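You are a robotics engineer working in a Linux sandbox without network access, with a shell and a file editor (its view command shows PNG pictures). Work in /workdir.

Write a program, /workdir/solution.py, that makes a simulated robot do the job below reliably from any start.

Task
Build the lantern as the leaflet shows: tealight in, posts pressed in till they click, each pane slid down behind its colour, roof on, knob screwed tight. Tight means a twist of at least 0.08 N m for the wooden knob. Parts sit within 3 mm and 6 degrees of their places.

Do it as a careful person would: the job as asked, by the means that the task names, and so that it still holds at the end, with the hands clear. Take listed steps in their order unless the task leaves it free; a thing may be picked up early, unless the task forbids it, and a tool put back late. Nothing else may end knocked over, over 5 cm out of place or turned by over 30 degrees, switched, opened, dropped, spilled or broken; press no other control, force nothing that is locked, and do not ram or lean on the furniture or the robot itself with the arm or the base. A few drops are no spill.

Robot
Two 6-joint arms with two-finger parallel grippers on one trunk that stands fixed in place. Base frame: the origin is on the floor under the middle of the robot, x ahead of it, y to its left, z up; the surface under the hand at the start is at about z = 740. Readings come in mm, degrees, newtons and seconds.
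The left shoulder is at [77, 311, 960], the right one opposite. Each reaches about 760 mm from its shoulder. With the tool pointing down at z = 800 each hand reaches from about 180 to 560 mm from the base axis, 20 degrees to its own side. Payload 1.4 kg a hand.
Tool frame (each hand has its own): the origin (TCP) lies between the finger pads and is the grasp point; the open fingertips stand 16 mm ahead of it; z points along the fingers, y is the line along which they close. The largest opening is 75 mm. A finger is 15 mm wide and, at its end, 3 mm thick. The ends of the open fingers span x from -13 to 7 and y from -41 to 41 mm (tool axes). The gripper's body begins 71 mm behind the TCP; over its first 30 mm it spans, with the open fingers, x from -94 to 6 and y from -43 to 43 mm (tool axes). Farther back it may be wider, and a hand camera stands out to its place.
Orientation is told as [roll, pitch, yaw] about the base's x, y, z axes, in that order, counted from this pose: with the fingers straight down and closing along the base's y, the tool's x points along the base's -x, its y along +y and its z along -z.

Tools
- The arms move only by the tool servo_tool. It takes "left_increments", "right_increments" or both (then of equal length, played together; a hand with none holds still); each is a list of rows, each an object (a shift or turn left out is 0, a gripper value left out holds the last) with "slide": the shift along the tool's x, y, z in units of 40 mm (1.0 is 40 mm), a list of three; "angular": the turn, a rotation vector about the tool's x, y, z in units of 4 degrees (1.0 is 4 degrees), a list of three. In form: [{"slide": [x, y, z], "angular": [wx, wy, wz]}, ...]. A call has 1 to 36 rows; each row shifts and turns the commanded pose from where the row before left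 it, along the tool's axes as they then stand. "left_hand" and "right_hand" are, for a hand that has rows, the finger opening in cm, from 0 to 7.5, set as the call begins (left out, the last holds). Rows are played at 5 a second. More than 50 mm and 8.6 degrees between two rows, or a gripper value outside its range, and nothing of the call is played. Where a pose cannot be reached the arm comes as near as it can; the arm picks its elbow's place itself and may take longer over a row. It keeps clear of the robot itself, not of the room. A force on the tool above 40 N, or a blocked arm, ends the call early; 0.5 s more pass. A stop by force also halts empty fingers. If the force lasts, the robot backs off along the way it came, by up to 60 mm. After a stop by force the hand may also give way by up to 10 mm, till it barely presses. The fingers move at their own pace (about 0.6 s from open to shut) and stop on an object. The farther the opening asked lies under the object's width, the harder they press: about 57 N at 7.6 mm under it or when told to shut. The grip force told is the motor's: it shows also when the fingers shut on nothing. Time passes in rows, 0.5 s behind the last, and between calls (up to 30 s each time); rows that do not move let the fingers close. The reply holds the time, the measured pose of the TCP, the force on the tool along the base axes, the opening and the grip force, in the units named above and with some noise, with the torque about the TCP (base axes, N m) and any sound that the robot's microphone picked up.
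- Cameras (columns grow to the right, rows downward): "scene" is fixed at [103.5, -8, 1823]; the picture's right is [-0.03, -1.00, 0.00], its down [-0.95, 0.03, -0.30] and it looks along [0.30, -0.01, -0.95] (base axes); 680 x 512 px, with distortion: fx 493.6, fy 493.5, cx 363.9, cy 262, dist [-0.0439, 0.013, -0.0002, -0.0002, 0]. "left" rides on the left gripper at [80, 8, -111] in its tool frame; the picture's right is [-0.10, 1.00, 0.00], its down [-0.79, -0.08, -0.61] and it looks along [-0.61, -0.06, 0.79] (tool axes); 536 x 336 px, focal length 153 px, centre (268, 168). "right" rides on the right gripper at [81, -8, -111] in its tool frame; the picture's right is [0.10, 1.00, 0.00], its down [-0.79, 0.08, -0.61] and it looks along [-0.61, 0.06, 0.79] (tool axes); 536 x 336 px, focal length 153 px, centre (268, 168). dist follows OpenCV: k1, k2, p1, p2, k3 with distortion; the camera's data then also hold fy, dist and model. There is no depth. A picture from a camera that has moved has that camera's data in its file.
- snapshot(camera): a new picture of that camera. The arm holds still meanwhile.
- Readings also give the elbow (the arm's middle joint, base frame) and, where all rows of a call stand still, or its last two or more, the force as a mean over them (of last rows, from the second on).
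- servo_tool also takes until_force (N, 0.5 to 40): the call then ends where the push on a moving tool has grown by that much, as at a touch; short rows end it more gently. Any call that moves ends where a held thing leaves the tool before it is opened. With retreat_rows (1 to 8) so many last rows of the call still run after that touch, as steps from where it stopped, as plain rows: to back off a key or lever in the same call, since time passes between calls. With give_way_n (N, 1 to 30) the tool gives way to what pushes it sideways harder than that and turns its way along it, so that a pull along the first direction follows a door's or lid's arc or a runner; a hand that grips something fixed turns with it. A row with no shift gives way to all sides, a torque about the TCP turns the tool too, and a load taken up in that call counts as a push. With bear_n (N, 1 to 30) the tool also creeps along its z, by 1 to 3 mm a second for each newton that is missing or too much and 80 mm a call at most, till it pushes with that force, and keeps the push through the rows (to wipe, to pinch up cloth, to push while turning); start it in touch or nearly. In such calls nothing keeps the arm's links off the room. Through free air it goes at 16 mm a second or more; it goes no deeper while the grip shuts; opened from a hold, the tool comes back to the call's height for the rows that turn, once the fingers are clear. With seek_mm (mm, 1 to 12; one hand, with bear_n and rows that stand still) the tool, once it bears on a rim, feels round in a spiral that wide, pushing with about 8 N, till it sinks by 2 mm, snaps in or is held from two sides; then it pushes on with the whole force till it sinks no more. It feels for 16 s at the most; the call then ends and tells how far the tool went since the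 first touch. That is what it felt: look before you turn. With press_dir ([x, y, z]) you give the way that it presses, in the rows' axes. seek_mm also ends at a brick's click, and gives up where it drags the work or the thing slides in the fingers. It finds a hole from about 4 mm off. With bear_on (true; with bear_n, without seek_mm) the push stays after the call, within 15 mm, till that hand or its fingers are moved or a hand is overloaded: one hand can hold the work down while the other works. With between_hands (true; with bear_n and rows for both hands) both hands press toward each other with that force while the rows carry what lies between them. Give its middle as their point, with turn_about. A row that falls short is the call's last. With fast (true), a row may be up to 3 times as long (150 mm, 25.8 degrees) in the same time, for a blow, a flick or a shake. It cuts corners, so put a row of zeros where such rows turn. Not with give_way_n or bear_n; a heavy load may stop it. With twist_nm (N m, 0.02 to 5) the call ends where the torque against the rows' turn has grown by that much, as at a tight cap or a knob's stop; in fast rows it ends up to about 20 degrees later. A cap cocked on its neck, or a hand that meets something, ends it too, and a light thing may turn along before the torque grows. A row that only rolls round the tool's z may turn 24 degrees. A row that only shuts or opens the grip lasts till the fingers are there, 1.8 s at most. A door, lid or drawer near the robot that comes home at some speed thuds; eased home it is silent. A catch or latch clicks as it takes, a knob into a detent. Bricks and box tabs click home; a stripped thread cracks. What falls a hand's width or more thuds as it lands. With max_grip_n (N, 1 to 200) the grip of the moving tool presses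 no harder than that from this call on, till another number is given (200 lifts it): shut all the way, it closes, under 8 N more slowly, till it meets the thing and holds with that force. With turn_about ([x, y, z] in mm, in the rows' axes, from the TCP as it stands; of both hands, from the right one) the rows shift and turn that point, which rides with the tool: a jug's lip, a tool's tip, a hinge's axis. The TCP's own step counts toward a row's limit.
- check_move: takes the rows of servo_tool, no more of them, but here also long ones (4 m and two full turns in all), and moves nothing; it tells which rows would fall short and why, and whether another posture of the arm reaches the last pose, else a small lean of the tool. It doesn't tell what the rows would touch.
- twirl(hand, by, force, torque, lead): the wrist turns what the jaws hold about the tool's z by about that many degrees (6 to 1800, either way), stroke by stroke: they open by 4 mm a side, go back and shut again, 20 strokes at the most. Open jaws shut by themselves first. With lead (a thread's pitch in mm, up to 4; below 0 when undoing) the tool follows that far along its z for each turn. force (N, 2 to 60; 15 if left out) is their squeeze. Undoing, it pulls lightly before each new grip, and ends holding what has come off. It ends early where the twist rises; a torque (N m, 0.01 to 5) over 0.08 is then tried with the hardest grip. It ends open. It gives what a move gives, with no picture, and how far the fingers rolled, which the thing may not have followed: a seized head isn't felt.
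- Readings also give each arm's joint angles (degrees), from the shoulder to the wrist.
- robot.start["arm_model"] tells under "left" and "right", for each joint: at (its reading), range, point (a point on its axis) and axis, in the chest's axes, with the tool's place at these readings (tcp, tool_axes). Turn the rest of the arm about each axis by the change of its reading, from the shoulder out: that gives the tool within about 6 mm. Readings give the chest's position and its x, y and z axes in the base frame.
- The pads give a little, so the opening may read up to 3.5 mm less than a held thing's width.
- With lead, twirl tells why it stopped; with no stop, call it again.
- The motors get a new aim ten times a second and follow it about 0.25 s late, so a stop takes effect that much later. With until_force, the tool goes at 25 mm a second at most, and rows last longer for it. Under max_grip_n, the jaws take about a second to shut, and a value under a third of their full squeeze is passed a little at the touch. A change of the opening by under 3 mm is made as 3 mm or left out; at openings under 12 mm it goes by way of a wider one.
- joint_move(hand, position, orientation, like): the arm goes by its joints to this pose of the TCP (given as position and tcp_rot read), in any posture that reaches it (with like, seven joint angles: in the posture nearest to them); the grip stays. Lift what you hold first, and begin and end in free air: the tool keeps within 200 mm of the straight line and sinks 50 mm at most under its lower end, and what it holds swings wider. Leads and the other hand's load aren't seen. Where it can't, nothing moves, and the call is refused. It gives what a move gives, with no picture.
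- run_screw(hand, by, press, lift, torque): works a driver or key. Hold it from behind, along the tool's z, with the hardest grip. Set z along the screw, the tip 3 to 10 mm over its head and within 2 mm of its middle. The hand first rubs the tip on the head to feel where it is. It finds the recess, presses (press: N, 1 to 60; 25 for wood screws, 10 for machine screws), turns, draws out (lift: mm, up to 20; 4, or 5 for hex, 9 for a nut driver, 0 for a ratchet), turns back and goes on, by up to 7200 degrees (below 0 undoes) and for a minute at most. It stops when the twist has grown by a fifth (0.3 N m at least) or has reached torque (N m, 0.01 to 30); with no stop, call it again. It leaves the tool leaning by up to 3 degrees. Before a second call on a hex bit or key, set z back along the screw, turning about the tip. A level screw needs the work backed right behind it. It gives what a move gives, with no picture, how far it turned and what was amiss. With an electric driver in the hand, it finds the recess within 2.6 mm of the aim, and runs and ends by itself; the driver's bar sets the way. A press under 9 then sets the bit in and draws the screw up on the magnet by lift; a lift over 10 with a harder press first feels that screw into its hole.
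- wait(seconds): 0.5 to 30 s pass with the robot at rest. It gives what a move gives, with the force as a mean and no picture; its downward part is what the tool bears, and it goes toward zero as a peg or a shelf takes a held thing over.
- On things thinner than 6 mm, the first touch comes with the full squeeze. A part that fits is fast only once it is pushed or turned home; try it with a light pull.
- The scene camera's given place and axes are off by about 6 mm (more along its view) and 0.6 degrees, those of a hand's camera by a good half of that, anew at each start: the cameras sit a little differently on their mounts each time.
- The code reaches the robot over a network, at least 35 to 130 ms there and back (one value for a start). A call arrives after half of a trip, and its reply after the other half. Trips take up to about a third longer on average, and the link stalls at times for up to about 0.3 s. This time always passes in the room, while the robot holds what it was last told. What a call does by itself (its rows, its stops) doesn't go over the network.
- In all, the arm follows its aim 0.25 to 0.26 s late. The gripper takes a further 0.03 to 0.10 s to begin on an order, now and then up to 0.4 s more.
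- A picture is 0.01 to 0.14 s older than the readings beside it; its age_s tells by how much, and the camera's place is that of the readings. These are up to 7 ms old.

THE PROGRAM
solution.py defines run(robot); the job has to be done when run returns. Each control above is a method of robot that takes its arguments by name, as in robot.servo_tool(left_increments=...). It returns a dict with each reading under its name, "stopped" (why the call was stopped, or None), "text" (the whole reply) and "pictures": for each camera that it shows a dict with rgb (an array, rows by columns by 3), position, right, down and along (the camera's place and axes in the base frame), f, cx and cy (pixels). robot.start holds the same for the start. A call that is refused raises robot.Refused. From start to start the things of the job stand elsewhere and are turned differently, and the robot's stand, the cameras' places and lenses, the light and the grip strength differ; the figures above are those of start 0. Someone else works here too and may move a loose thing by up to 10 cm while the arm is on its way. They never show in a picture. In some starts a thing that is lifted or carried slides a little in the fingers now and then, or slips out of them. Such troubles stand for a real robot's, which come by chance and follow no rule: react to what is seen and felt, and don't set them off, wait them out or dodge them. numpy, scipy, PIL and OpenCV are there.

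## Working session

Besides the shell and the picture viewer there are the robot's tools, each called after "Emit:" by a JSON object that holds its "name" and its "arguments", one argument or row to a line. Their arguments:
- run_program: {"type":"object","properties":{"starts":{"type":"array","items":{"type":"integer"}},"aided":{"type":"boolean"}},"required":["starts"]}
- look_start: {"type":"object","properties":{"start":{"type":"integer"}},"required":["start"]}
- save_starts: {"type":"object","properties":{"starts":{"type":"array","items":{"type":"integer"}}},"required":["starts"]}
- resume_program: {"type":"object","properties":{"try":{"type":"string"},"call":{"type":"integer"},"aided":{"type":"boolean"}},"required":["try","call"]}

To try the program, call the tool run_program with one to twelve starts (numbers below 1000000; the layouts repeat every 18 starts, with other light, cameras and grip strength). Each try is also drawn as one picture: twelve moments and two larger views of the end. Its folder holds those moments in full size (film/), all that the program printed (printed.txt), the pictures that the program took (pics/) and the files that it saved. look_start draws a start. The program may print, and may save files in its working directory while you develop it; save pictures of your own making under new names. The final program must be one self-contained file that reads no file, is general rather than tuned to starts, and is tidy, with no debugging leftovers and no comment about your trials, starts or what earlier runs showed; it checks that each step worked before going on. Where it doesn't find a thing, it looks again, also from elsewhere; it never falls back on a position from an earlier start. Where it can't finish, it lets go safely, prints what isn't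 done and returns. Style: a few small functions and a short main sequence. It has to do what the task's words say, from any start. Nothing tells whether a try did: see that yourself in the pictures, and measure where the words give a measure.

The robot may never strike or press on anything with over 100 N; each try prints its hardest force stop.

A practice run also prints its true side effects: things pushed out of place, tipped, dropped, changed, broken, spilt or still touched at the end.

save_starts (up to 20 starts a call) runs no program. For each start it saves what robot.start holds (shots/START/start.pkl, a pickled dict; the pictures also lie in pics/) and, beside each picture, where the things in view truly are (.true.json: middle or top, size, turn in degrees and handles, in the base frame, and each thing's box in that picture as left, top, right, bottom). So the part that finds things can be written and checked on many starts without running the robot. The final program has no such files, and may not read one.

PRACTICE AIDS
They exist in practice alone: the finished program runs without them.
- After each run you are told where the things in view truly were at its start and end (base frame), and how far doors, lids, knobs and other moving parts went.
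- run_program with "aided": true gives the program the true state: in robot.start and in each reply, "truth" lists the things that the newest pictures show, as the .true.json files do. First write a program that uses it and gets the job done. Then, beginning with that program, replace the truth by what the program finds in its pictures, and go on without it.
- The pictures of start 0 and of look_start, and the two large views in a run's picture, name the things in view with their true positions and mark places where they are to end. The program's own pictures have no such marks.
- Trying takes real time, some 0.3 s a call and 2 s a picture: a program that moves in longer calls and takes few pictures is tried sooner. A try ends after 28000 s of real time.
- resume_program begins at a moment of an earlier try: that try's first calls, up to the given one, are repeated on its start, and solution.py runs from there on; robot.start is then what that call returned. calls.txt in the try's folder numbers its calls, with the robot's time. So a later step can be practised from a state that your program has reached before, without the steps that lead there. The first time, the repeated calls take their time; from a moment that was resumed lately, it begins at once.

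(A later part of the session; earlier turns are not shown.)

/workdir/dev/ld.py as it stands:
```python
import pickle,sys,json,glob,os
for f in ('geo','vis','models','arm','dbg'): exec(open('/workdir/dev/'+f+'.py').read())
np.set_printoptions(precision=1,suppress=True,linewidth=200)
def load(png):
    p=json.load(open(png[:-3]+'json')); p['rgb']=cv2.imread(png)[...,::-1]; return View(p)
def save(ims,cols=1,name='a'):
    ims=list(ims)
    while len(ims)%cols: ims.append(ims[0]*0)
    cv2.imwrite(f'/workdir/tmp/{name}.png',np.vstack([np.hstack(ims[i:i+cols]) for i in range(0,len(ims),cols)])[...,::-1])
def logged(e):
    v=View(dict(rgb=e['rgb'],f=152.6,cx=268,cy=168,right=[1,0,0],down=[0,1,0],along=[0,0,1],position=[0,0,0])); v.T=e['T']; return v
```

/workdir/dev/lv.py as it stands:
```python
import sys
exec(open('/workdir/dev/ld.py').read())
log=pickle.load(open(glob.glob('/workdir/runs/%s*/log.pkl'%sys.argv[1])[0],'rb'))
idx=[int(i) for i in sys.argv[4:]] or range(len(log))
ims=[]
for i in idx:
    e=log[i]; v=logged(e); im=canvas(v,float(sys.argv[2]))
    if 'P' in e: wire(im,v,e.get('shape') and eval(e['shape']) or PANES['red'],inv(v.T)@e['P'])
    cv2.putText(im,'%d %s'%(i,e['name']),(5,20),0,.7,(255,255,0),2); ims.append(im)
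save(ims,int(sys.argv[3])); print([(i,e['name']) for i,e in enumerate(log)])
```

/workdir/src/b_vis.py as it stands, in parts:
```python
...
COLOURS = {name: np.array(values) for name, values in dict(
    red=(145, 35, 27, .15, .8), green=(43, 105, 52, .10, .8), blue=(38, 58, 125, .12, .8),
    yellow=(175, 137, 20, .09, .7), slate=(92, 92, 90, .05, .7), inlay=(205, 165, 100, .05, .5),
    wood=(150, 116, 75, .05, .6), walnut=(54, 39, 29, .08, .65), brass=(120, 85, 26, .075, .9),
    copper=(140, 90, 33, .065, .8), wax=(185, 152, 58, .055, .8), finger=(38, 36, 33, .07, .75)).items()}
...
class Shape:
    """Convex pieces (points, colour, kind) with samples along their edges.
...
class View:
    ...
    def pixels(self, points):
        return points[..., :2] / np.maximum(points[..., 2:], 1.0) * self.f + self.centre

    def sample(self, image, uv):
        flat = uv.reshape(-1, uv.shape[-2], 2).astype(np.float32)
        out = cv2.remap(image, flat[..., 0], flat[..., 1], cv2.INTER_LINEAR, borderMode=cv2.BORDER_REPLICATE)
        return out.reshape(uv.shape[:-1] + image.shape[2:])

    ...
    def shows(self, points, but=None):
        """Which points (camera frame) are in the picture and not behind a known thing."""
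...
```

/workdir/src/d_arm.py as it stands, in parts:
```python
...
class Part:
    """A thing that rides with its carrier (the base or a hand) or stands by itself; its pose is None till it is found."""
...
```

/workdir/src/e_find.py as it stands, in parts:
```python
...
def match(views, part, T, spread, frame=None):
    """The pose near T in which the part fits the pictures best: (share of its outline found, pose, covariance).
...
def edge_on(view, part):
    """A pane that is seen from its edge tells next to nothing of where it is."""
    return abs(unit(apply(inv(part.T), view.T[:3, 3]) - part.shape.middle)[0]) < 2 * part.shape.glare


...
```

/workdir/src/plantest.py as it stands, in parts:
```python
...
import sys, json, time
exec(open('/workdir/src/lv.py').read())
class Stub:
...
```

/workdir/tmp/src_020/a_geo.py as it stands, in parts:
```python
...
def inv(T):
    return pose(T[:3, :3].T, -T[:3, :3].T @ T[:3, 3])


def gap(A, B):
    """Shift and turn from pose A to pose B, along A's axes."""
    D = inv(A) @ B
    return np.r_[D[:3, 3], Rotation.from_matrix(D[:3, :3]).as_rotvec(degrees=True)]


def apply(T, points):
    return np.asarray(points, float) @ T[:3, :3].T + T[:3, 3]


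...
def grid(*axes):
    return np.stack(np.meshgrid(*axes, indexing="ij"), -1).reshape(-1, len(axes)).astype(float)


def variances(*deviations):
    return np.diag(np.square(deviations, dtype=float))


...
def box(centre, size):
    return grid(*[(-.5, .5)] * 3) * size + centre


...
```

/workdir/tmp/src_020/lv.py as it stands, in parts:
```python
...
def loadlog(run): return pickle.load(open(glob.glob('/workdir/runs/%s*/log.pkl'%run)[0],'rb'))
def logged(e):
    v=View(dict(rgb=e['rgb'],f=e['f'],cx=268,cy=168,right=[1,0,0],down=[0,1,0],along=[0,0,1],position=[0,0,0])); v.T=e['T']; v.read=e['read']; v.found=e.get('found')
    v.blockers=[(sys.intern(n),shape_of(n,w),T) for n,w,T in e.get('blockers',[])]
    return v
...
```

```bash
cd /workdir/src; cat f_job.py z_dev.py mk.sh lv.py
```

```text
# ------------------------------------------------------------------ handling

LIFT = 36           # the fingers come and go straight up, by this much
TOUCH = 5.5         # the arm's lag when a part rests on something with a few newtons
PRESS = 30          # and at the hardest push on a post
STROKE = 100        # degrees that the knob is turned between two grips
IN_PADS = np.array([1, 0, 1, 0, 1, 0])      # flat pads leave a part free to slide in x and z and to swivel about y


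def taking(G):
    return [G, shift(z=LIFT) @ G]


def placing(part, target):
    """The tool's poses that it takes to put the part at the target, as a function of the last one."""
    strokes = [target @ spin(-STROKE) @ inv(target)] if part.kind is KNOB and target[2, 3] > 100 else []
    return lambda G: [move @ G for move in [shift(z=max(part.kind.entry + 20, LIFT)), np.eye(4)] + strokes]


def best_turn(arm, part, T, grip, goals):
    """Of the part's like-looking turns about its axis at pose T, the handiest for this grip: (effort, turned pose)."""
    choices = [T @ turn for turn in turned(part.kind.symmetry, 360)]
    efforts = [arm.effort(goals(P @ grip), part.kind.opening, part) if (P @ grip)[2, 2] < 0.1 else np.inf for P in choices]
    return min(efforts), choices[int(np.argmin(efforts))]


def plan(arm, part, source, target):
    """The handiest way to take a part from one pose to another: (effort, grip, the two poses as turned for it)."""
    best = (np.inf, None, None, None)
    for rank, grip in enumerate(part.kind.grips):
        take, taken = best_turn(arm, part, source, grip, taking)
        if take + rank / 3 < best[0]:
            place, placed = best_turn(arm, part, target, grip, placing(part, target))
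            best = min(best, (take + place + rank / 3, grip, taken, placed), key=lambda way: way[0])
        if best[0] - rank / 3 < 4.5:
            break
    return best


def observe(arm, from_front=False):
    """Hold this hand clear of the lantern, where its camera sees the other hand's work from another side."""
    yaw, x, y = (-78, -215, 80) if from_front else (-65, -70, 190)
    goal, arm.opening = tool(yaw * arm.sign, 56, (x, y * arm.sign, 200)), 0
    if norm(gap(arm.T, goal)) > 20:
        arm.travel(goal)


def check_hold(arm, part):
    if abs(arm.width - part.kind.width) > max(1.5, part.kind.width / 7):
        part.put(part.T)
        raise Trouble(f"the {part.name} is not in the fingers")


def watch(arm, part):
    """See how a part sits in the fingers now; over the lantern, with both cameras."""
    views = [eye.look() for eye in ([arm, arm.other] if norm(part.T[:2, 3]) < 100 else [arm])]
    check_hold(arm, part)
    if all(edge_on(view, part) for view in views):
        return
    T = arm.T @ nudge(gap(np.eye(4), part.local @ part.grip) * IN_PADS) @ inv(part.grip)
    found, T, _ = recheck(views, part, T, variances(1, .3, 1, .3, 1, .3), variances(6, .3, 6, .3, 12, .3), arm.T)
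    if found > SURE:
        part.put(T, arm)


def pick(arm, part, grip):
    """Close in on a part, making sure on the way that it is still there; grip it and lift it."""
    arm.opening, part.source, part.grip = part.kind.opening, part.T, grip
    arm.travel(shift(z=LIFT) @ part.T @ grip)
    for back in (18, 0, None):
        if not confirm(arm.look(), part) or norm(gap(part.source, part.T)[:3]) > 10:
            raise Trouble(f"the {part.name} is not where it was")
        if back is not None:
            arm.line(shift(z=back) @ part.T @ grip, step=12)
    arm.settle(part.T @ grip)
    arm.fingers(0, max_grip_n=part.kind.squeeze)
    part.carrier, part.local = arm, inv(grip @ nudge(gap(part.T @ grip, arm.T) * IN_PADS))
    check_hold(arm, part)
    arm.line(shift(z=LIFT) @ arm.T, step=8)
    watch(arm, part)


def sink(arm, part, target, limit):
    """Lower a held part straight on to the target until it clicks or the arm lags by the limit; tell how high it stays."""
    for _ in range(40):
        error = gap(arm.T, target @ inv(part.local))
        x, y, z = arm.T[:3, :3] @ error[:3]
        if arm.clicked or arm.lag > limit or z > 8:
            break
        step = min(-z - 4, 25) if 8 < -z < part.kind.entry - 8 else 3.5
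        sideways, most = (arm.command - arm.reading)[:2, 3], 6 + max(arm.lag, 0) / 2
        x, y = np.clip(sideways + 0.7 * np.array([x, y]), -most, most) - sideways
        arm.play([shift(x, y, -step) @ arm.command @ nudge(error * [0, 0, 0, .7, .7, .7])], step=max(step / 4, 1.8))
    return -z


def lower(arm, part, place):
    """Set a held part lightly into its place (a function, as the base may give way), feeling round for it if need be."""
    def above(height):
        return shift(z=part.kind.entry + height) @ offset @ place() @ inv(part.local)

    offset, arm.clicked = np.eye(4), False
    arm.travel(above(20))
    watch(arm, part)
    for k in range(8):
        offset = spin(137.5 * k) @ shift(1.2 * k ** 0.5) @ spin(-137.5 * k)
        if arm.effort([above(7), above(-part.kind.entry)], arm.width, part, slack=3) == np.inf:
            raise Trouble(f"the {part.name} sits askew in the fingers")
        arm.line(above(7), step=6)
        free = arm.lag
        watch(arm, part)
        arm.settle(above(6))
        height = sink(arm, part, offset @ place(), TOUCH + free / 2)
        arm.bench.base.spread += variances(1, 1, 1)
        if height < min(part.kind.entry / 2, 4.5):
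            return offset @ place()
    arm.line(above(20), step=8)
    raise Trouble(f"the {part.name} does not go into its place")


def let_go(arm):
    """Stop pushing, open the fingers and lift them clear."""
    held = [part for part in arm.bench.parts if part.carrier is arm]
    arm.play([arm.reading], step=5)
    for part in held:
        arm.fingers(part.kind.opening)
        part.put(part.T)
    arm.line(shift(z=LIFT) @ arm.T, step=12)


def free_places(arm, part):
    """The poses in which the part could lie on a free stretch of the board, spot by spot."""
    others = [p for p in arm.bench.known() if p is not part]
    for x, y in ((-55, 200), (-55, 330), (-30, 120)):
        poses = [resting(part, attitude, np.array([x, y * arm.sign, 0])) for attitude in part.kind.rests[::2]]
        yield [T for T in poses if all(clearance(part.shape, shift(z=15) @ T, p.shape, p.T) > 12 for p in others)]


def put_back(arm, part):
    """Get rid of a held part without dropping it: where it came from, or else on the board."""
    arm.line(shift(z=max(0, min(part.kind.entry + 10, 120 - part.T[2, 3]))) @ arm.T, step=8)
    for T in [part.source] + sum(free_places(arm, part), []):
        effort, placed = best_turn(arm, part, T, inv(part.local), placing(part, T))
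        if effort < np.inf:
            lower(arm, part, lambda: placed)
            break
    let_go(arm)


def shunt(arm, part):
    """No one grip takes the part home: lay it down on the board in a handier attitude."""
    home = arm.bench.base.T @ part.home
    for poses in free_places(arm, part):
        ways = [way for T in poses if (way := plan(arm, part, part.T, T))[0] < np.inf]
        efforts = [way[0] + plan(arm, part, way[3], home)[0] for way in ways]
        if min(efforts, default=np.inf) < np.inf:
            _, grip, taken, placed = ways[np.argmin(efforts)]
            part.put(taken)
            pick(arm, part, grip)
            lower(arm, part, lambda: placed)
            let_go(arm)
            return find(arm, part)
    raise Trouble(f"no grip takes the {part.name} to its place")


def screw(arm, knob):
    """Turn the knob clockwise stroke by stroke, following it down, until the twist stops two strokes running."""
    base, stops, grip = arm.bench.base, 0, inv(knob.local)
    yaw = gap(base.T, knob.T)[5]

    def about_stud(height, turn):
        return base.T @ shift(z=height) @ spin(yaw + turn) @ grip

    for k in range(36):
        height = max(147.5 - STROKE / 360 * 1.2 * k, 141.5)
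        arm.line(*[about_stud(height - 2.5, -a) for a in np.linspace(0, STROKE, 15)[1:]], twist_nm=0.15)
        stops = stops + 1 if arm.reply["stopped"] else 0
        knob.put(base.T @ shift(z=height), base)
        arm.play([arm.reading]) if stops else None
        arm.fingers(40)
        base.spread += variances(.5, .5, .5)
        if stops >= 2 or k % 3 == 0:
            arm.look()
        if stops >= 2:
            return
        turn = gap(about_stud(0, 0) @ inv(grip), arm.T @ inv(grip))[5]
        if k == 0:
            grip = tool(0, 45, (-3, 0, 19))
        arm.line(*[about_stud(height + 1, a) for a in np.linspace(turn, 0, 15)[1:]])
        if k % 3 == 0:
            arm.look()
        arm.settle(about_stud(height + 1, 0), 0.9)
        arm.fingers(0, max_grip_n=KNOB.squeeze)
        if abs(arm.width - KNOB.width) > 3:
            raise Trouble("the knob is not on its stud")
    raise Trouble("the knob does not get tight")


def at_home(arm, part):
    """Do both cameras show the part in its place?"""
    views, base, spread = [arm.look(), arm.other.look()], arm.bench.base, variances(.8, .8, .8, 1, 1, 1)
    found, T, _ = recheck(views, part, base.T @ part.home, spread, 16 * spread)
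    off = gap(base.T @ part.home @ shift(*part.shape.middle), T @ shift(*part.shape.middle))
    done = found > SURE and norm(off[:3]) < 3 and norm(off[3:]) < 6
    part.put(base.T @ part.home if done else T, base if done else None)
    return done


def install(arm, part):
    """One go at a part: take it, seat it, let go and check it."""
    base = arm.bench.base
    _, grip, taken, placed = plan(arm, part, part.T, base.T @ part.home)
    if grip is None:
        return shunt(arm, part)
    part.put(taken)
    home = inv(base.T) @ placed @ shift(z=7 * (part.kind is KNOB))
    observe(arm.other, from_front=abs((placed @ grip)[0, 1]) > 0.9 and part.kind is not KNOB)
    pick(arm, part, grip)
    target = lower(arm, part, lambda: base.T @ home)
    if part.kind is POST:
        sink(arm, part, target, PRESS)
        if not arm.clicked:
            raise Trouble("the post does not click")
    if part.kind is KNOB:
        screw(arm, part)
    let_go(arm)
    if not at_home(arm, part):
        raise Trouble(f"the {part.name} does not sit in its place")


def insist(arm, part):
    """Keep at a part until it is in its place."""
    observe(arm.other)
    lost = part.local is None
    for _ in range(6):
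        try:
            if part.carrier is arm:
                put_back(arm, part)
            if lost:
                find(arm, part)
            install(arm, part)
            if part.carrier is arm.bench.base:
                return
            lost = False
        except Trouble as trouble:
            print(f"{trouble}; trying again")
            lost = True
            if part.carrier is not arm:
                let_go(arm)
    raise Trouble(f"the {part.name} could not be fitted")


def run(robot):
    bench = survey(robot)
    left, right = bench.left, bench.right
    tealight, *others, roof, knob = bench.parts
    posts, panes = others[:4], others[4:]
    for arm, parts in ((right, [tealight]), (left, posts), (right, panes), (left, [roof, knob])):
        parts = [part for part in parts if part.carrier is not bench.base]
        while parts:
            if parts[0] in panes:
                observe(left)
                parts.sort(key=lambda pane: plan(right, pane, pane.T, bench.base.T @ pane.home)[0])
            insist(arm, parts.pop(0))
    observe(left)


# ------------------------------------------------------------------ development aids
import pickle, time, sys, traceback
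np.set_printoptions(precision=1, suppress=True, linewidth=220)
CALLS = []
LOG, STATE = [], dict(n=0, bench=None, cpu=time.process_time(), wall=time.time())
class Counted:
    def __init__(self, robot):
        self.robot, self.start, self.Refused = robot, robot.start, robot.Refused
        STATE["truth"] = robot.start.get("truth")
    def __getattr__(self, name):
        f = getattr(self.robot, name)
        def call(**kw):
            STATE["n"] += 1
            r = f(**kw)
            if "t" in r: STATE["t"] = r["t"]
            if r.get("truth"): STATE["truth"] = r["truth"]
            s = [l for l in r["text"].split("\n") if "heard" in l or "out of reach" in l]
            if s or r.get("stopped"): say("   !!", r.get("stopped") or "", s)
            return r
        return call
def say(*a):
    print("[%d %.0fs]" % (STATE["n"], STATE.get("t", 0)), *a)
def short(T):
    return None if T is None else gap(np.eye(4), T)
def wrap(owner, name, after=None, before=None):
    f = owner[name] if isinstance(owner, dict) else getattr(owner, name)
    def g(*a, **k):
        if before: before(*a, **k)
        r = f(*a, **k)
        if after: after(r, *a, **k)
        return r
    owner.__setitem__(name, g) if isinstance(owner, dict) else setattr(owner, name, g)
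G = globals()
def _snap(view, arm):
    view.index = len(LOG)
    LOG.append(dict(side=arm.side, rgb=view.rgb.clip(0, 255).astype(np.uint8), read=view.read, T=view.read, n=STATE["n"], marks=[], f=view.f, truth=STATE.get("truth"),
                    width=arm.width, q=arm.q, reading=arm.reading, gain=np.median(arm.gains or [1], axis=0)))
wrap(Arm, "snapshot", _snap)
def _preloc(arm, view): STATE["before"] = arm.T
def _loc(view, arm, _):
    LOG[view.index].update(T=view.T, found=view.found, tool=arm.T, mount=arm.mount, frame=arm.bench.frame, blockers=[(getattr(o, "name", None) or o.side, getattr(o, "width", None), T) for o, s, T in view.blockers])
    say("    look", arm.side[0], view.index, "%.2f" % view.found, "jump", gap(STATE["before"], arm.T), "base", short(arm.bench.base.T)[[0, 1, 5]])
wrap(Arm, "locate", _loc, _preloc)
def _match(r, views, part, T, spread, frame=None):
    caller = sys._getframe(2).f_code.co_name
    for v in views: LOG[v.index]["marks"].append(dict(name=part.name, T0=T, T=r[1], found=r[0], caller=caller, spread=spread, frame=frame))
    fr = shift(*apply(T, part.shape.middle)) if frame is None else frame
    if caller == "xx": say("    ", caller, part.name, [v.index for v in views], "%.2f" % r[0], "moved", short(inv(fr) @ r[1] @ inv(T) @ fr), true_of(part, r[1]))
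def true_of(part, T):
    truth = STATE.get("truth") or []
    if "base0" not in STATE:
        for t in truth:
            if t["name"] == "lantern board": STATE["base0"] = np.array([*t["centre"][:2], 769.])
            if t["name"] == "blue glass pane" and "base0" not in STATE and t["centre"][2] < 800: STATE["base0"] = np.array(t["centre"]) - [57, -160, 29]
    mid = apply(T, part.shape.middle)
    c = [(norm(np.array(t["centre"]) - STATE["base0"] - mid), k) for k, t in enumerate(truth) if part.name.split()[0] in t["name"] and "centre" in t and "base0" in STATE]
    if not c: return ""
    t = truth[min(c)[1]]
    return "| est %s true %s tilt %s" % (mid, np.array(t["centre"]) - STATE["base0"], t["tilt"])
wrap(G, "match", _match)
def _recheck(r, views, part, T, spread, wide, frame=None):
    fr = shift(*apply(T, part.shape.middle)) if frame is None else frame
    say("    ", sys._getframe(2).f_code.co_name, part.name, [v.index for v in views], "%.2f" % r[0], "(%.2f %.2f)" % tuple(m["found"] for m in LOG[views[0].index]["marks"][-2:]), "moved", short(inv(fr) @ r[1] @ inv(T) @ fr), true_of(part, r[1]))
wrap(G, "recheck", _recheck)
wrap(G, "spot", lambda r, view, part, likely: say("   spot", part.name, view.index, r, short(part.local), np.array([m["found"] for m in LOG[view.index]["marks"]]) * 100))
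wrap(Arm, "find_fingers", lambda r, arm, views: say("fingers", arm.side, r, gap(arm.given_mount, arm.mount)[:3]))
def _yl(T):
    z, y = T[:3, 2], T[:3, 1]
    return "yaw %.0f lean %.0f" % (np.degrees(np.arctan2(-y[0], y[1])), np.degrees(np.arctan2(z[0] * y[1] - z[1] * y[0], -z[2])))
wrap(Arm, "scout", lambda r, arm, stops: r[-1].max() > .1 and say("    swing lack %.2f" % r[-1].max(), len(stops), r[2][r[-1].argmax()][:3, 3]))
wrap(G, "plan", lambda r, arm, part, s, t: sys._getframe(2).f_code.co_name != "install" or say("  plan", part.name, "%.1f" % r[0], "" if r[1] is None else _yl(r[2] @ r[1]) + " -> " + _yl(r[3] @ r[1]), "cpu %.0f" % (time.process_time() - STATE["cpu"])))
wrap(Arm, "swing", lambda r, arm, q: say("    swing", arm.side[0], arm.T[:3, 3], _yl(arm.T), "lag", (arm.reading - arm.command)[:3, 3]))
wrap(Arm, "fingers", lambda r, arm, o, **k: say("    fingers", arm.side[0], o, "->", arm.width, arm.reply[arm.side + "_grip_force"]))
wrap(Arm, "settle", lambda r, arm, goal, *a: say("    settled", arm.T[:3, 3] - goal[:3, 3], gap(goal, arm.T)[3:], "lag", (arm.reading - arm.command)[:3, 3]))
def _play(r, arm, *a, **k):
    f = sys._getframe(2)
    CALLS.append(dict(n=STATE["n"], side=arm.side, by=f.f_code.co_name, command=arm.command, reading=arm.reading, q=arm.q, J=arm.kin.forward(arm.q)[1], T=arm.T,
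                      force=arm.reply[arm.side + "_wrist_force"], torque=arm.reply[arm.side + "_wrist_torque"]))
    if f.f_code.co_name == "sink":
        part, target = f.f_locals["part"], f.f_locals["target"]
        say("      sink", part.T[:3, 3] - target[:3, 3], short(part.T @ inv(target))[3:], "lag", (arm.reading - arm.command)[:3, 3], "limit %.1f" % f.f_locals["limit"], "F", np.array(arm.reply[arm.side + "_wrist_force"]))
    if "twist_nm" in k:
        say("      stroke", arm.T[:3, 3], _yl(arm.T), "lag", (arm.reading - arm.command)[:3, 3], "M", arm.reply[arm.side + "_wrist_torque"], arm.width)
wrap(Arm, "play", _play)
def checkpoint(name):
    class P(pickle.Pickler):
        def persistent_id(self, o):
            if isinstance(o, Counted): return "robot"
            if isinstance(o, type) and G.get(o.__name__) is o and o.__name__ not in ("Rotation", "ConvexHull"): return o.__name__
            return NAMED.get(id(o))
    P(open(f"cp_{name}.pkl", "wb")).dump((STATE["n"], STATE["bench"]))
NAMED = {id(eval(e)): e for k in ["TEALIGHT", "POST", "ROOF", "KNOB"] + ["PANES['%s']" % c for c in PANE_COLOURS] for e in (k, k + ".shape")}
def restore(robot, path):
    class U(pickle.Unpickler):
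        def persistent_load(self, k): return robot if k == "robot" else eval(k, G)
    STATE["n"], bench = U(open(path, "rb")).load()
    for arm in bench.left, bench.right:
        arm.clicked = False; arm.kin.range[2, 0] = 20; arm.kin.easy = arm.kin.range + [12, -12]
    bench.board.shape, bench.base.shape = BOARD, base_shape(["yellow", "green", "red", "blue"])
    return bench
def _begin(arm, part, *a):
    STATE["bench"] = arm.bench
    k = arm.bench.parts.index(part)
    say("=====", part.name, k); checkpoint(STATE["n"])
wrap(G, "insist", None, _begin)
_run = run
def run(robot):
    robot = Counted(robot)
    if RESUME:
        G["survey"] = lambda r: restore(r, RESUME)
    try:
        _run(robot)
    except Exception:
        print(traceback.format_exc())
    finally:
        say("END cpu %.0f wall %.0f" % (time.process_time() - STATE["cpu"], time.time() - STATE["wall"]), "\n" + " " * 1800)
        pickle.dump(LOG, open("log.pkl", "wb"))
        pickle.dump(CALLS, open("calls.pkl", "wb"))
#!/bin/bash
# mk.sh [checkpoint path] [experiment file] : development build;  mk.sh final : clean build
cd /workdir/src
if [ "$1" = final ]; then cat [a-g]_*.py > ../solution.py
else (cat [a-g]_*.py z_dev.py; echo "RESUME = '$1'"; [ -n "$2" ] && cat $2) > ../solution.py; fi
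python -c "import ast;ast.parse(open('/workdir/solution.py').read())" && wc -l ../solution.py
"""lv.py RUN scale cols idx...  : logged pictures with the fitted outlines"""
import sys, pickle, glob
exec(''.join(open(f).read() for f in sorted(glob.glob('/workdir/src/[a-g]_*.py'))))
np.set_printoptions(precision=1,suppress=True,linewidth=200)
def kind_of(name):
    return PANES[name.split()[0]] if 'pane' in name else dict(tealight=TEALIGHT,post=POST,roof=ROOF,knob=KNOB)[name]
SIDES=['yellow','green','red','blue']; BASE=base_shape(SIDES)
def shape_of(name,width=None):
    return hand_shape(round(width)) if name in('left','right') else BOARD if name=='board' else BASE if name=='base' else kind_of(name).shape
def loadlog(run): return pickle.load(open(glob.glob('/workdir/runs/%s*/log.pkl'%run)[0],'rb'))
def logged(e):
    v=View(dict(rgb=e['rgb'],f=e['f'],cx=268,cy=168,right=[1,0,0],down=[0,1,0],along=[0,0,1],position=[0,0,0])); v.T=e['T']; v.read=e['read']; v.found=e.get('found')
    v.blockers=[(sys.intern(n),shape_of(n,w),T) for n,w,T in e.get('blockers',[])]
    return v
def canvas(view, sc=3):
    return cv2.resize(view.rgb.clip(0, 255).astype(np.uint8), None, fx=sc, fy=sc, interpolation=cv2.INTER_CUBIC)
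def draw(im, view, shape, T, owner=None, col=(255, 0, 255)):
    sc = im.shape[1] / view.rgb.shape[1]
    index, normal, weight = view.outline(shape, T, owner)
    for u in view.pixels(apply(T, shape.point[index])):
        x, y = np.round((u + .5) * sc - 1).astype(int)
        im[max(y, 0):y + 2, max(x, 0):x + 2] = col
    return im
def save(ims,cols=1,name='a'):
    ims=list(ims)
    while len(ims)%cols: ims.append(ims[0]*0)
    cv2.imwrite(f'/workdir/tmp/{name}.png',np.vstack([np.hstack(ims[i:i+cols]) for i in range(0,len(ims),cols)])[...,::-1])
def render(e,i,sc,crop=None,marks=True):
    v=logged(e); im=canvas(v,sc)
    if marks:
        for n,s,T in v.blockers:
            if n in('board','base'): draw(im,v,s,T,n,(0,255,255))
    txt=''
    if e['marks']:
        m=max(e['marks'],key=lambda m:m['found']); v.blockers=[b for b in v.blockers if b[0]!=m['name'] or b[0]=='post' and norm(b[2][:3,3]-(inv(v.T)@m['T0'])[:3,3])>15]
        if marks: draw(im,v,shape_of(m['name']),inv(v.T)@m['T'],None)
        txt='%s %.2f'%(m['name'],m['found'])
    if crop:
        c=v.pixels(apply(inv(v.T)@m['T'],shape_of(m['name']).middle)) if e['marks'] else np.array([268,168])
        x,y=(np.clip(c,[crop,crop],[536-crop,336-crop])*sc).astype(int); r=int(crop*sc); im=np.ascontiguousarray(im[y-r:y+r,x-r:x+r])
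    cv2.putText(im,'%d %s %s'%(i,e['side'][0],txt),(5,20),0,.6,(255,255,0),2)
    return im
if __name__=='__main__' and sys.argv[0].endswith('lv.py'):
    import os
    log=loadlog(sys.argv[1]); crop=int(os.environ.get('CROP',0))
    save([render(log[int(i)],int(i),float(sys.argv[2]),crop,not os.environ.get('RAW')) for i in sys.argv[4:]],int(sys.argv[3]))
```

```bash
cd /workdir; ls runs; grep -v -E "swing " runs/026_start2/printed.txt | cut -c1-220 | head -120
```

```text
002_start1
003_start0
004_start1
004_start9
005_start2
006_start2
007_start2
008_start2
009_start2
010_start2
011_start2
012_start2
013_start2
014_start2
015_start2
016_start2
017_start2
018_start2
019_start2
020_start2
020_start4
020_start7
020_start9
021_start7
022_start2
023_start2
024_start2
025_start2
026_start2
[329 348s] ===== green pane 6
[329 348s]   plan green pane 3.0 yaw 90 lean 50 -> yaw 0 lean 50 cpu 0
[332 351s]     look r 0 0.71 jump [-0.  -0.4  0.6  0.1  0.  -0.1] base [0.3 0.1 0.2]
[334 352s]     look r 1 0.71 jump [ 0.  -0.  -0.5  0.1 -0.  -0. ] base [0.4 0.1 0.2]
[336 353s]     look r 2 0.62 jump [ 0.2  0.3  0.3  0.  -0.   0. ] base [0.5 0.  0.3]
[339 356s]     settled [1.2 0.1 0.1] [-0.2 -0.  -0. ] lag [0.8 0.  2.7]
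[340 358s]     fingers r 0 -> 2.1 57.2
[342 359s]     look r 3 0.68 jump [ 0.   0.   0.2 -0.   0.1 -0.1] base [0.4 0.2 0.3]
[345 366s]     look r 4 0.96 jump [-0.  -0.2  0.1  0.  -0.1 -0.1] base [ 0.3 -0.4  0.3]
[346 366s]     look l 5 0.76 jump [ 0.   0.3  0.1 -0.   0.  -0. ] base [ 0.2 -0.   0.2]
[346 366s]      watch green pane [4, 5] 0.68 (0.68 0.68) moved [-0.   0.1 -0.1 -0.  -0.   0.3] | est [ -2.2  42.9 169.6] true [ -1.  42. 169.] tilt 1
[348 368s]     look r 6 0.91 jump [ 0.6 -0.5  0.2  0.1  0.  -0. ] base [ 0.  -0.1  0.2]
[349 368s]     look l 7 0.77 jump [ 0.   0.1  0.  -0.   0.  -0. ] base [0.1 0.  0.1]
[349 368s]      watch green pane [6, 7] 0.61 (0.61 0.63) moved [-0.4  0.3  0.9  0.   0.4  0.3] | est [ -2.9  42.1 152.2] true [ -2.  42. 152.] tilt 1
[351 370s]     settled [ 0.5  0.1 -0.1] [ 0.2 -0.1  0. ] lag [-1.2 -0.9 -2.3]
[352 371s]       sink [  0.2  -0.7 102.1] [-0.1  0.  -0.1] lag [-1.1 -1.3 -2.6] limit 3.6 F [4.1 5.2 0.7]
[353 372s]       sink [ 0.3 -0.1 98.5] [ 0.1 -0.2 -0. ] lag [-1.3 -1.5 -2.6] limit 3.6 F [3.3 4.1 0.7]
[354 373s]       sink [ 0.5 -0.4 95.3] [ 0.2 -0.2 -0.1] lag [-1.1 -2.  -2.2] limit 3.6 F [4.4 5.1 1. ]
[355 374s]       sink [ 0.1 -0.6 93.1] [ 0.1 -0.2 -0. ] lag [-1.4 -2.5 -0.9] limit 3.6 F [ 2.2  3.3 -0.4]
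[356 375s]       sink [ 0.4  0.5 92.6] [ 0.  0. -0.] lag [-0.9 -1.8  2. ] limit 3.6 F [0.1 0.3 1. ]
[357 376s]       sink [ 0.1 -0.5 88.9] [-0.2  0.1 -0. ] lag [-0.8 -2.1  1.8] limit 3.6 F [0.7 1.4 2.1]
[358 378s]       sink [ 0.7 -0.5 64.6] [ 0.3 -0.3 -0.1] lag [-0.8 -3.   2.7] limit 3.6 F [1.1 1.2 1.7]
[359 379s]       sink [ 1.  -0.3 39. ] [ 0.1 -0.  -0.1] lag [ 0.  -3.2  2.2] limit 3.6 F [-0.7 -2.1  0.4]
[360 381s]       sink [ 0.3  1.3 14.4] [ 0.2 -0.1  0.1] lag [-0.3 -2.   2.7] limit 3.6 F [0.4 0.7 1.5]
[361 382s]       sink [0.5 0.8 3.5] [ 0.1 -0.  -0.1] lag [ 0.1 -1.7  2.2] limit 3.6 F [0.1 0.2 1.2]
[362 383s]       sink [ 0.   1.7 -0. ] [ 0.2 -0.1  0. ] lag [-0.2 -0.4  2.2] limit 3.6 F [1.  0.  1.3]
[363 384s]       sink [ 1.4  0.3 -2. ] [ 0.2 -0.2 -0.1] lag [ 0.9 -0.9  3.7] limit 3.6 F [1.4 2.7 6.8]
[365 387s]     fingers r 24 -> 24.1 0.0
[367 388s]     look r 8 0.89 jump [ 0.2  0.   0.3 -0.1  0.  -0.1] base [ 0.1 -0.4  0.4]
[368 388s]     look l 9 0.75 jump [-0. -0.  0.  0.  0. -0.] base [ 0.2 -0.1  0.3]
[368 388s]      at_home green pane [8, 9] 0.52 (0.34 0.52) moved [ 5.6  2.1 -0.6  1.6 -0.1 -0.4] | est [ 5.4 46.1 48.4] true [ 1. 44. 49.] tilt 0
the green pane does not sit in its place; trying again
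[372 393s]     look r 10 0.82 jump [-0.6 -0.6  0.1  0.  -0.1  0.1] base [ 0.3 -0.   0.2]
[372 393s]    spot green pane 10 False None [19.3  0.   0.   0.   0.   0.   1.2  1.2]
[374 396s]     look r 11 0.76 jump [ 1.2 -0.3  0.7 -0.  -0.1  0.1] base [ 0.1 -0.6  0.1]
[374 396s]    spot green pane 11 True [ 4.7 48.4  0.1  1.9 -0.3 84.9] [75.  0.  0.  0.  0.  0.  0.  0.]
[377 402s]     look r 12 0.86 jump [ 0.8 -1.4 -0.7  0.3 -0.   0.1] base [ 0.2 -0.5  0.1]
[377 402s]    spot green pane 12 True [ 4.4 47.5 -0.9  2.3 -0.3 84.2] [52.2 46.9 46.9 27.3 27.3 13.2 13.2]
[377 402s]   plan green pane 1.6 yaw -6 lean 49 -> yaw 0 lean 50 cpu 6
[380 406s]     look r 13 0.93 jump [-0.6 -0.4  0.2  0.  -0.1  0.1] base [ 0.1 -0.3  0.2]
[382 407s]     look r 14 0.91 jump [-0.4 -0.   0.1 -0.   0.   0. ] base [ 0.1 -0.3  0.2]
[384 408s]     look r 15 0.93 jump [ 0.1  0.3 -0.4 -0.   0.1 -0. ] base [ 0.3 -0.4  0.2]
[385 409s]     settled [-0.6 -0.2  0.1] [ 0.   0.1 -0. ] lag [-1.3 -1.1  3.6]
[386 411s]     fingers r 0 -> 2.5 57.1
[388 413s]     look r 16 0.90 jump [ 0.6 -0.1  0.5  0.   0.  -0.1] base [ 0.3 -0.5  0.1]
[389 413s]     look l 17 0.77 jump [-0.   0.1  0.1 -0.   0.  -0. ] base [ 0.2 -0.3 -0.1]
[389 413s]      watch green pane [16, 17] 0.51 (0.51 0.48) moved [ 1.5  0.2 -1.1  0.1  0.   0.1] | est [ 2.3 43.7 81.4] true [ 1. 44. 82.] tilt 1
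[393 420s]     look r 18 0.90 jump [-0.   0.8 -0.9 -0.2  0.  -0. ] base [ 0.2 -0.4 -0.1]
[394 420s]     look l 19 0.71 jump [-0.1  0.1  0.   0.  -0.  -0. ] base [-0.5 -0.3 -0.6]
[394 420s]      watch green pane [18, 19] 0.63 (0.63 0.63) moved [ 0.8  0.2 -1.7  0.1 -1.1  0.2] | est [ -5.5  48.3 172.7] true [ -6.  49. 173.] tilt 1
[396 421s]     look r 20 0.95 jump [ 0.2  0.6 -0.1 -0.  -0.  -0.1] base [-0.5 -0.9 -0.9]
[397 421s]     look l 21 0.75 jump [-0.  0. -0.  0.  0. -0.] base [-1.  -0.5 -1.4]
[397 421s]      watch green pane [20, 21] 0.65 (0.65 0.65) moved [ 0.2  0.1 -0.4 -0.  -0.3  0.3] | est [ -3.8  43.8 158.7] true [ -4.  45. 159.] tilt 0
[400 424s]     settled [ 0.2 -1.4 -2.5] [ 0.1  0.3 -0.1] lag [-2.6 -1.2 -1.2]
[401 425s]       sink [ 0.3 -1.1 99.8] [-0.2 -0.  -0. ] lag [-2.5 -1.5 -1.4] limit 6.5 F [0.9 0.2 0.2]
[402 426s]       sink [ 0.6 -1.  96.8] [-0.1 -0.  -0.1] lag [-2.  -2.  -0.8] limit 6.5 F [-2.5 -3.7 -2.9]
[403 427s]       sink [ 0.3  0.1 93.5] [ 0.  -0.1 -0.2] lag [-2.1 -1.6 -0.6] limit 6.5 F [4.  4.5 1. ]
[404 428s]       sink [ 0.5  0.1 90.3] [ 0.1 -0.1 -0.1] lag [-1.9 -1.6 -0.2] limit 6.5 F [4.7 5.2 1.1]
[405 430s]       sink [ 0.6 -0.3 67. ] [ 0.2 -0.3 -0.2] lag [-2.3 -1.7  1.7] limit 6.5 F [3.4 3.6 0.8]
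[406 432s]       sink [ 1.3 -1.3 42.9] [ 0.1 -0.1 -0.4] lag [-1.5 -2.5  2.6] limit 6.5 F [0.7 2.  1.5]
[407 433s]       sink [ 0.7 -0.7 17.3] [ 0. -0. -0.] lag [-1.5 -2.4  2.2] limit 6.5 F [-5.3 -5.9 -0.2]
[408 435s]       sink [ 0.7 -0.4  5.1] [ 0.1 -0.   0. ] lag [-1.2 -2.5  3.3] limit 6.5 F [0.4 0.7 1.6]
[409 436s]       sink [ 0.7 -0.7  0.9] [-0.1  0.1 -0.1] lag [-0.6 -2.8  2.6] limit 6.5 F [-0.5 -1.1  1.5]
[410 436s]       sink [ 1.  -0.8 -1.5] [-0. -0.  0.] lag [ 0.1 -3.4  3.7] limit 6.5 F [3.1 5.1 4.9]
[411 438s]       sink [ 0.4  0.3 -2.3] [-0.  -0.1  0.1] lag [-0.1 -2.8  6.5] limit 6.5 F [-1.8 -0.8  7.5]
[412 439s]       sink [ 1.5 -0.3 -3.1] [-0.1 -0.5 -0. ] lag [ 0.6 -3.1  9.3] limit 6.5 F [-0.1  0.9 10.4]
[414 442s]     fingers r 24 -> 24.1 0.2
[416 443s]     look r 22 0.91 jump [ 0.6  0.4 -0.1 -0.1  0.1 -0.1] base [-1.  -0.5 -1.5]
[417 443s]     look l 23 0.73 jump [-0.1 -0.   0.   0.   0.  -0. ] base [-1.2 -0.3 -2.1]
[417 443s]      at_home green pane [22, 23] 0.39 (0.39 0.48) moved [-0.  -0.2 -0.5  0.6 -0.2  0.7] | est [ 0.4 43.6 48.5] true [ 1. 43. 49.] tilt 0
the green pane does not sit in its place; trying again
[421 448s]     look r 24 0.82 jump [-0.2 -0.2 -0.1 -0.   0.  -0. ] base [-1.3 -0.2 -2.1]
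[421 448s]    spot green pane 24 False None [25.3 27.3  1.5  1.5  1.1  1.1  0.   0. ]
[423 450s]     look r 25 0.81 jump [ 0.3 -0.1 -0.3 -0.   0.   0. ] base [-1.3 -0.2 -2.1]
[423 450s]    spot green pane 25 False None [15.1 17.4  1.5  1.5  0.8  0.8  0.   0. ]
[425 454s]     look r 26 0.80 jump [ 0.6  0.3  0.6 -0.1  0.1 -0. ] base [-1.4 -0.1 -2.2]
[425 454s]    spot green pane 26 False None [25. 25.  0.  0.  0.  0.  0.  0.]
[427 456s]     look r 27 0.85 jump [ 0.2 -2.6 -1.3 -0.1  0.2  0.1] base [-1.5 -0.2 -2.2]
[427 456s]    spot green pane 27 False None [0. 0. 0. 0. 0. 0. 0. 0.]
[429 459s]     look r 28 0.73 jump [ 0.7  0.2 -0.3 -0.1  0.1 -0.1] base [-1.6 -0.4 -2.2]
[429 459s]    spot green pane 28 True [  6.6  46.6  -1.    0.9   1.9 -90.7] [66.7 72.1  0.   0.   0.   0.   0.   0. ]
[432 465s]     look r 29 0.85 jump [-0.6 -0.2 -0.4  0.   0.   0. ] base [-1.6 -0.2 -2.2]
[432 465s]    spot green pane 29 False [  6.6  46.6  -1.    0.9   1.9 -90.7] [7.4 2.4 2.4 2.1 2.1 2.3 2.3]
[435 470s]     look r 30 0.76 jump [-0.2  0.5  0.3 -0.   0.   0.1] base [-1.5 -0.2 -2.2]
[435 470s]    spot green pane 30 True [ 0.4 43.9 -0.7  0.5 -0.5 88.2] [74.5 72.7  0.   0.   0.   0.   0.   0. ]
[438 475s]     look r 31 0.86 jump [ 0.9  1.5 -0.6 -0.1  0.1 -0.1] base [-1.3 -0.2 -2.2]
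[438 475s]    spot green pane 31 False [ 0.4 43.9 -0.7  0.5 -0.5 88.2] [19.4  4.5  4.5  4.8  4.8  6.7  6.7]
[441 479s]     look r 32 0.81 jump [ 1.6  1.4 -0.2 -0.1  0.  -0.2] base [-1.4 -0.3 -2.2]
[441 479s]    spot green pane 32 False None [32.6 32.3  0.   0.   0.   0.   0.   0. ]
[444 482s]     look r 33 0.84 jump [-0.1 -1.2  0.3  0.2  0.   0.1] base [-1.7 -0.3 -2.3]
[444 482s]    spot green pane 33 True [ 0.3 44.4 -0.4  0.5 -0.3 85.5] [62.8 55.1 20.9 20.9 12.7 12.7 10.5 10.5]
[448 488s]     look r 34 0.83 jump [-0.6 -0.7  0.1  0.1  0.   0. ] base [-1.4 -0.3 -2.3]
[448 488s]    spot green pane 34 False [ 0.3 44.4 -0.4  0.5 -0.3 85.5] [23.5 11.4 11.4 11.3 11.3  7.3  7.3]
[450 490s]     look r 35 0.85 jump [ 0.4  1.3  0.8 -0.1  0.1 -0.1] base [-1.5 -0.4 -2.3]
[450 490s]    spot green pane 35 True [  4.2  47.2  -1.1   0.6   2.1 -93.1] [53.4 59.3 26.2 26.2 25.7 25.7 27.1 27.1]
[453 494s]     look r 36 0.79 jump [-0.8  1.1 -0.2 -0.1 -0.  -0.1] base [-1.4 -0.5 -2.4]
[453 494s]    spot green pane 36 False [  4.2  47.2  -1.1   0.6   2.1 -93.1] [32.7 23.1 23.1 38.6 38.6 25.1 25.1]
[456 499s]     look r 37 0.74 jump [-0.1  0.7  0.7 -0.1 -0.1  0.1] base [-1.3 -0.5 -2.3]
[456 499s]    spot green pane 37 True [ 0.6 44.  -0.6  0.3 -0.7 88.9] [77.4 63.1  0.   0.   0.   0.   0.   0. ]
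[459 505s]     look r 38 0.87 jump [ 0.7  0.7 -0.4 -0.1  0.  -0.1] base [-1.2 -0.4 -2.2]
[459 505s]    spot green pane 38 False [ 0.6 44.  -0.6  0.3 -0.7 88.9] [18.8  0.   0.   0.   0.   4.2  4.2]
[462 511s]     look r 39 0.75 jump [-0.3  1.5  0.3  0.   0.   0. ] base [-1.3 -0.4 -2.2]
[462 511s]    spot green pane 39 True [ 0.5 44.2 -0.3  0.3 -0.5 88.6] [61.9 53.5  0.   0.   0.   0.   0.   0. ]
[465 518s]     look r 40 0.86 jump [ 0.1  0.1  0.2 -0.   0.  -0. ] base [-1.3 -0.2 -2.2]
[465 518s]    spot green pane 40 False [ 0.5 44.2 -0.3  0.3 -0.5 88.6] [20.3 11.3 11.3  6.   6.  10.5 10.5]
[468 522s]     look r 41 0.76 jump [ 0.2 -0.4 -0.5  0.1 -0.   0.1] base [-1.4 -0.1 -2.2]
[468 522s]    spot green pane 41 True [ 0.6 44.3 -0.3  0.2 -0.6 88.9] [66.5 59.6  0.   0.   0.   0.   0.   0. ]
[471 528s]     look r 42 0.86 jump [ 0.2  0.3 -0.  -0.   0.  -0.1] base [-1.3 -0.2 -2.3]
[471 528s]    spot green pane 42 False [ 0.6 44.3 -0.3  0.2 -0.6 88.9] [24.   3.3  3.3  5.5  5.5  0.   0. ]
[474 533s]     look r 43 0.69 jump [ 0.2  0.3 -0.4  0.  -0.1 -0.1] base [-1.4 -0.1 -2.3]
[474 533s]    spot green pane 43 False None [0. 0. 0. 0. 0. 0. 0. 0.]
[476 537s]     look r 44 0.82 jump [-0.4  0.4 -0.5  0.2 -0.1 -0.1] base [-1.4  0.1 -2.3]
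[476 537s]    spot green pane 44 True [ 0.5 43.9 -0.6  0.4 -0.6 88.5] [42.3 31.9  0.   0.   0.   0.   0.   0. ]
[480 544s]     look r 45 0.86 jump [-0.1  0.5 -0.6 -0.1 -0.  -0. ] base [-1.3 -0.2 -2.3]
[480 544s]    spot green pane 45 False [ 0.5 43.9 -0.6  0.4 -0.6 88.5] [20.8 10.5 10.5  4.3  4.3  8.1  8.1]
Traceback (most recent call last):
  File "solution.py", line 1260, in find
    try: return _find(arm, part)
                ~~~~~^^^^^^^^^^^
  File "solution.py", line 824, in find
```

```bash
cd /workdir; python src/lv.py 026_start2 1.6 2 8 9 22 23
```

```text
(no output)
```

View /workdir/tmp/a.png

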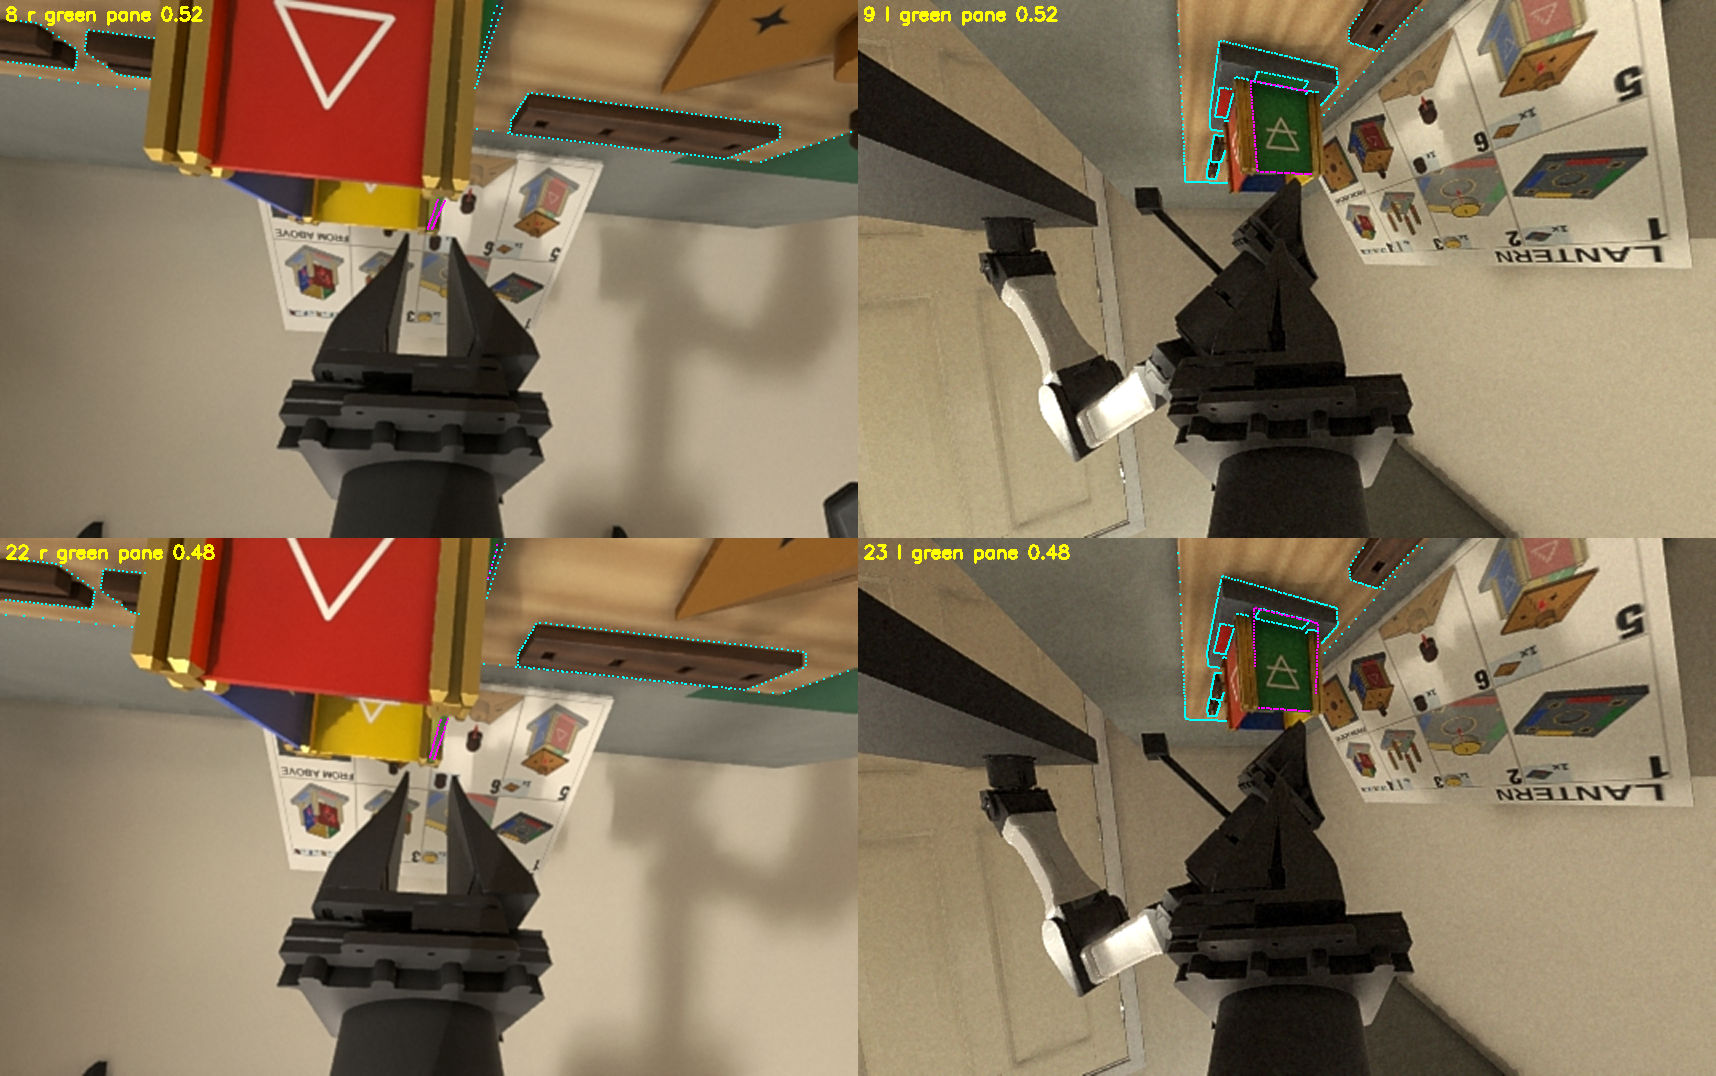

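```bash
cd /workdir; cat > tmp/seat.py <<'EOF'
import sys; sys.argv=['x']
exec(open('/workdir/src/lv.py').read())
for run in ('023_start2','024_start2','026_start2'):
    log=loadlog(run)
    idx=[i for i,e in enumerate(log) if any(m['caller']=='recheck' or True for m in e['marks']) and e['marks'] and 'pane' in e['marks'][0]['name'] and e['marks'][0]['frame'] is None and abs(e['marks'][0]['T0'][2,3])<1e-6 and len(e['marks'])==2]
    for i in idx:
        e=log[i]; m=e['marks'][0]; v=logged(e); col=m['name'].split()[0]
        v.blockers=[b for b in v.blockers if b[0]!=m['name']]
        out=[]
        for w in (78,72):
            p=Part(m['name'],Shape((box([0,0,49],[3,w,98]),col,'body'),glassy=True),m['T0'])
            sp=variances(.8,.8,.8,1,1,1)
            for s in (sp,16*sp):
                f,T,_=match([v],p,m['T0'],s); out.append('%.2f %s'%(f,gap(m['T0'],T)[:3]))
        pts=apply(inv(v.T)@m['T0'],grid([0],np.arange(-30,31,5),np.arange(8,95,5))); seen=v.shows(pts)
        like=v.sample(v.like(COLOURS[col]),v.pixels(pts))[seen]
        print(run,i,e['side'],col,'edge' if edge_on(v,p) else 'face',out,'fill %d %.2f'%(seen.sum(),(like>.3).mean() if seen.any() else 0))
EOF
python tmp/seat.py
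```

```text
023_start2 8 right red edge ['0.29 [-0.   0.1  0.1]', '0.31 [0.1 0.1 1.3]', '0.31 [-0.   0.1  0.1]', '0.33 [ 0.1 -0.3  1.6]'] fill 24 0.00
023_start2 9 left red face ['0.79 [-1.2  0.2  0.8]', '0.80 [-1.4  0.4  1.1]', '0.88 [-1.   0.7  0.9]', '0.88 [-1.5  1.2  0.7]'] fill 216 0.94
024_start2 8 right blue edge ['0.35 [ 0.2 -0.   0.3]', '0.29 [-0.  0. -0.]', '0.38 [ 0.2 -0.1  0.3]', '0.32 [-0.  0. -0.]'] fill 38 0.11
024_start2 9 left blue face ['0.55 [ 0.1  0.1 -0.3]', '0.55 [ 1.1  0.7 -0.5]', '0.45 [-0.   0.8 -0.4]', '0.53 [ 1.1  2.8 -0.3]'] fill 167 0.69
024_start2 18 right yellow edge ['0.27 [-0.  0.  0.]', '0.27 [-0.  -0.   0.1]', '0.27 [-0.  0.  0.]', '0.27 [-0.  -0.   0.1]'] fill 11 0.27
024_start2 19 left yellow face ['0.72 [1.  0.3 1. ]', '0.73 [1.9 1.8 0.5]', '0.73 [1.1 0.3 0.9]', '0.72 [2.1 0.7 0.8]'] fill 201 0.89
026_start2 8 right green edge ['0.20 [-0.  -0.   0.1]', '0.19 [-0.  -0.5  0.7]', '0.19 [-0.  -0.   0.1]', '0.21 [-0.  -0.7  1. ]'] fill 22 0.00
026_start2 9 left green face ['0.40 [ 0.3 -0.2 -0.6]', '0.61 [ 3.2 -4.9 -0.2]', '0.39 [ 0.9 -1.3 -0.8]', '0.55 [ 2.7 -0.7 -0.9]'] fill 234 0.76
026_start2 22 right green edge ['0.31 [ 0.1 -0.1 -0.1]', '0.31 [ 0.1 -0.1 -0.2]', '0.33 [ 0.1 -0.3  0. ]', '0.33 [ 0.1 -0.5  0.3]'] fill 32 0.06
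026_start2 23 left green face ['0.39 [ 0.2 -0.  -0.3]', '0.43 [ 2.8 -0.1 -0.7]', '0.25 [ 0.4 -0.1 -0.4]', '0.51 [ 3.2 -2.  -0.3]'] fill 234 0.72
```

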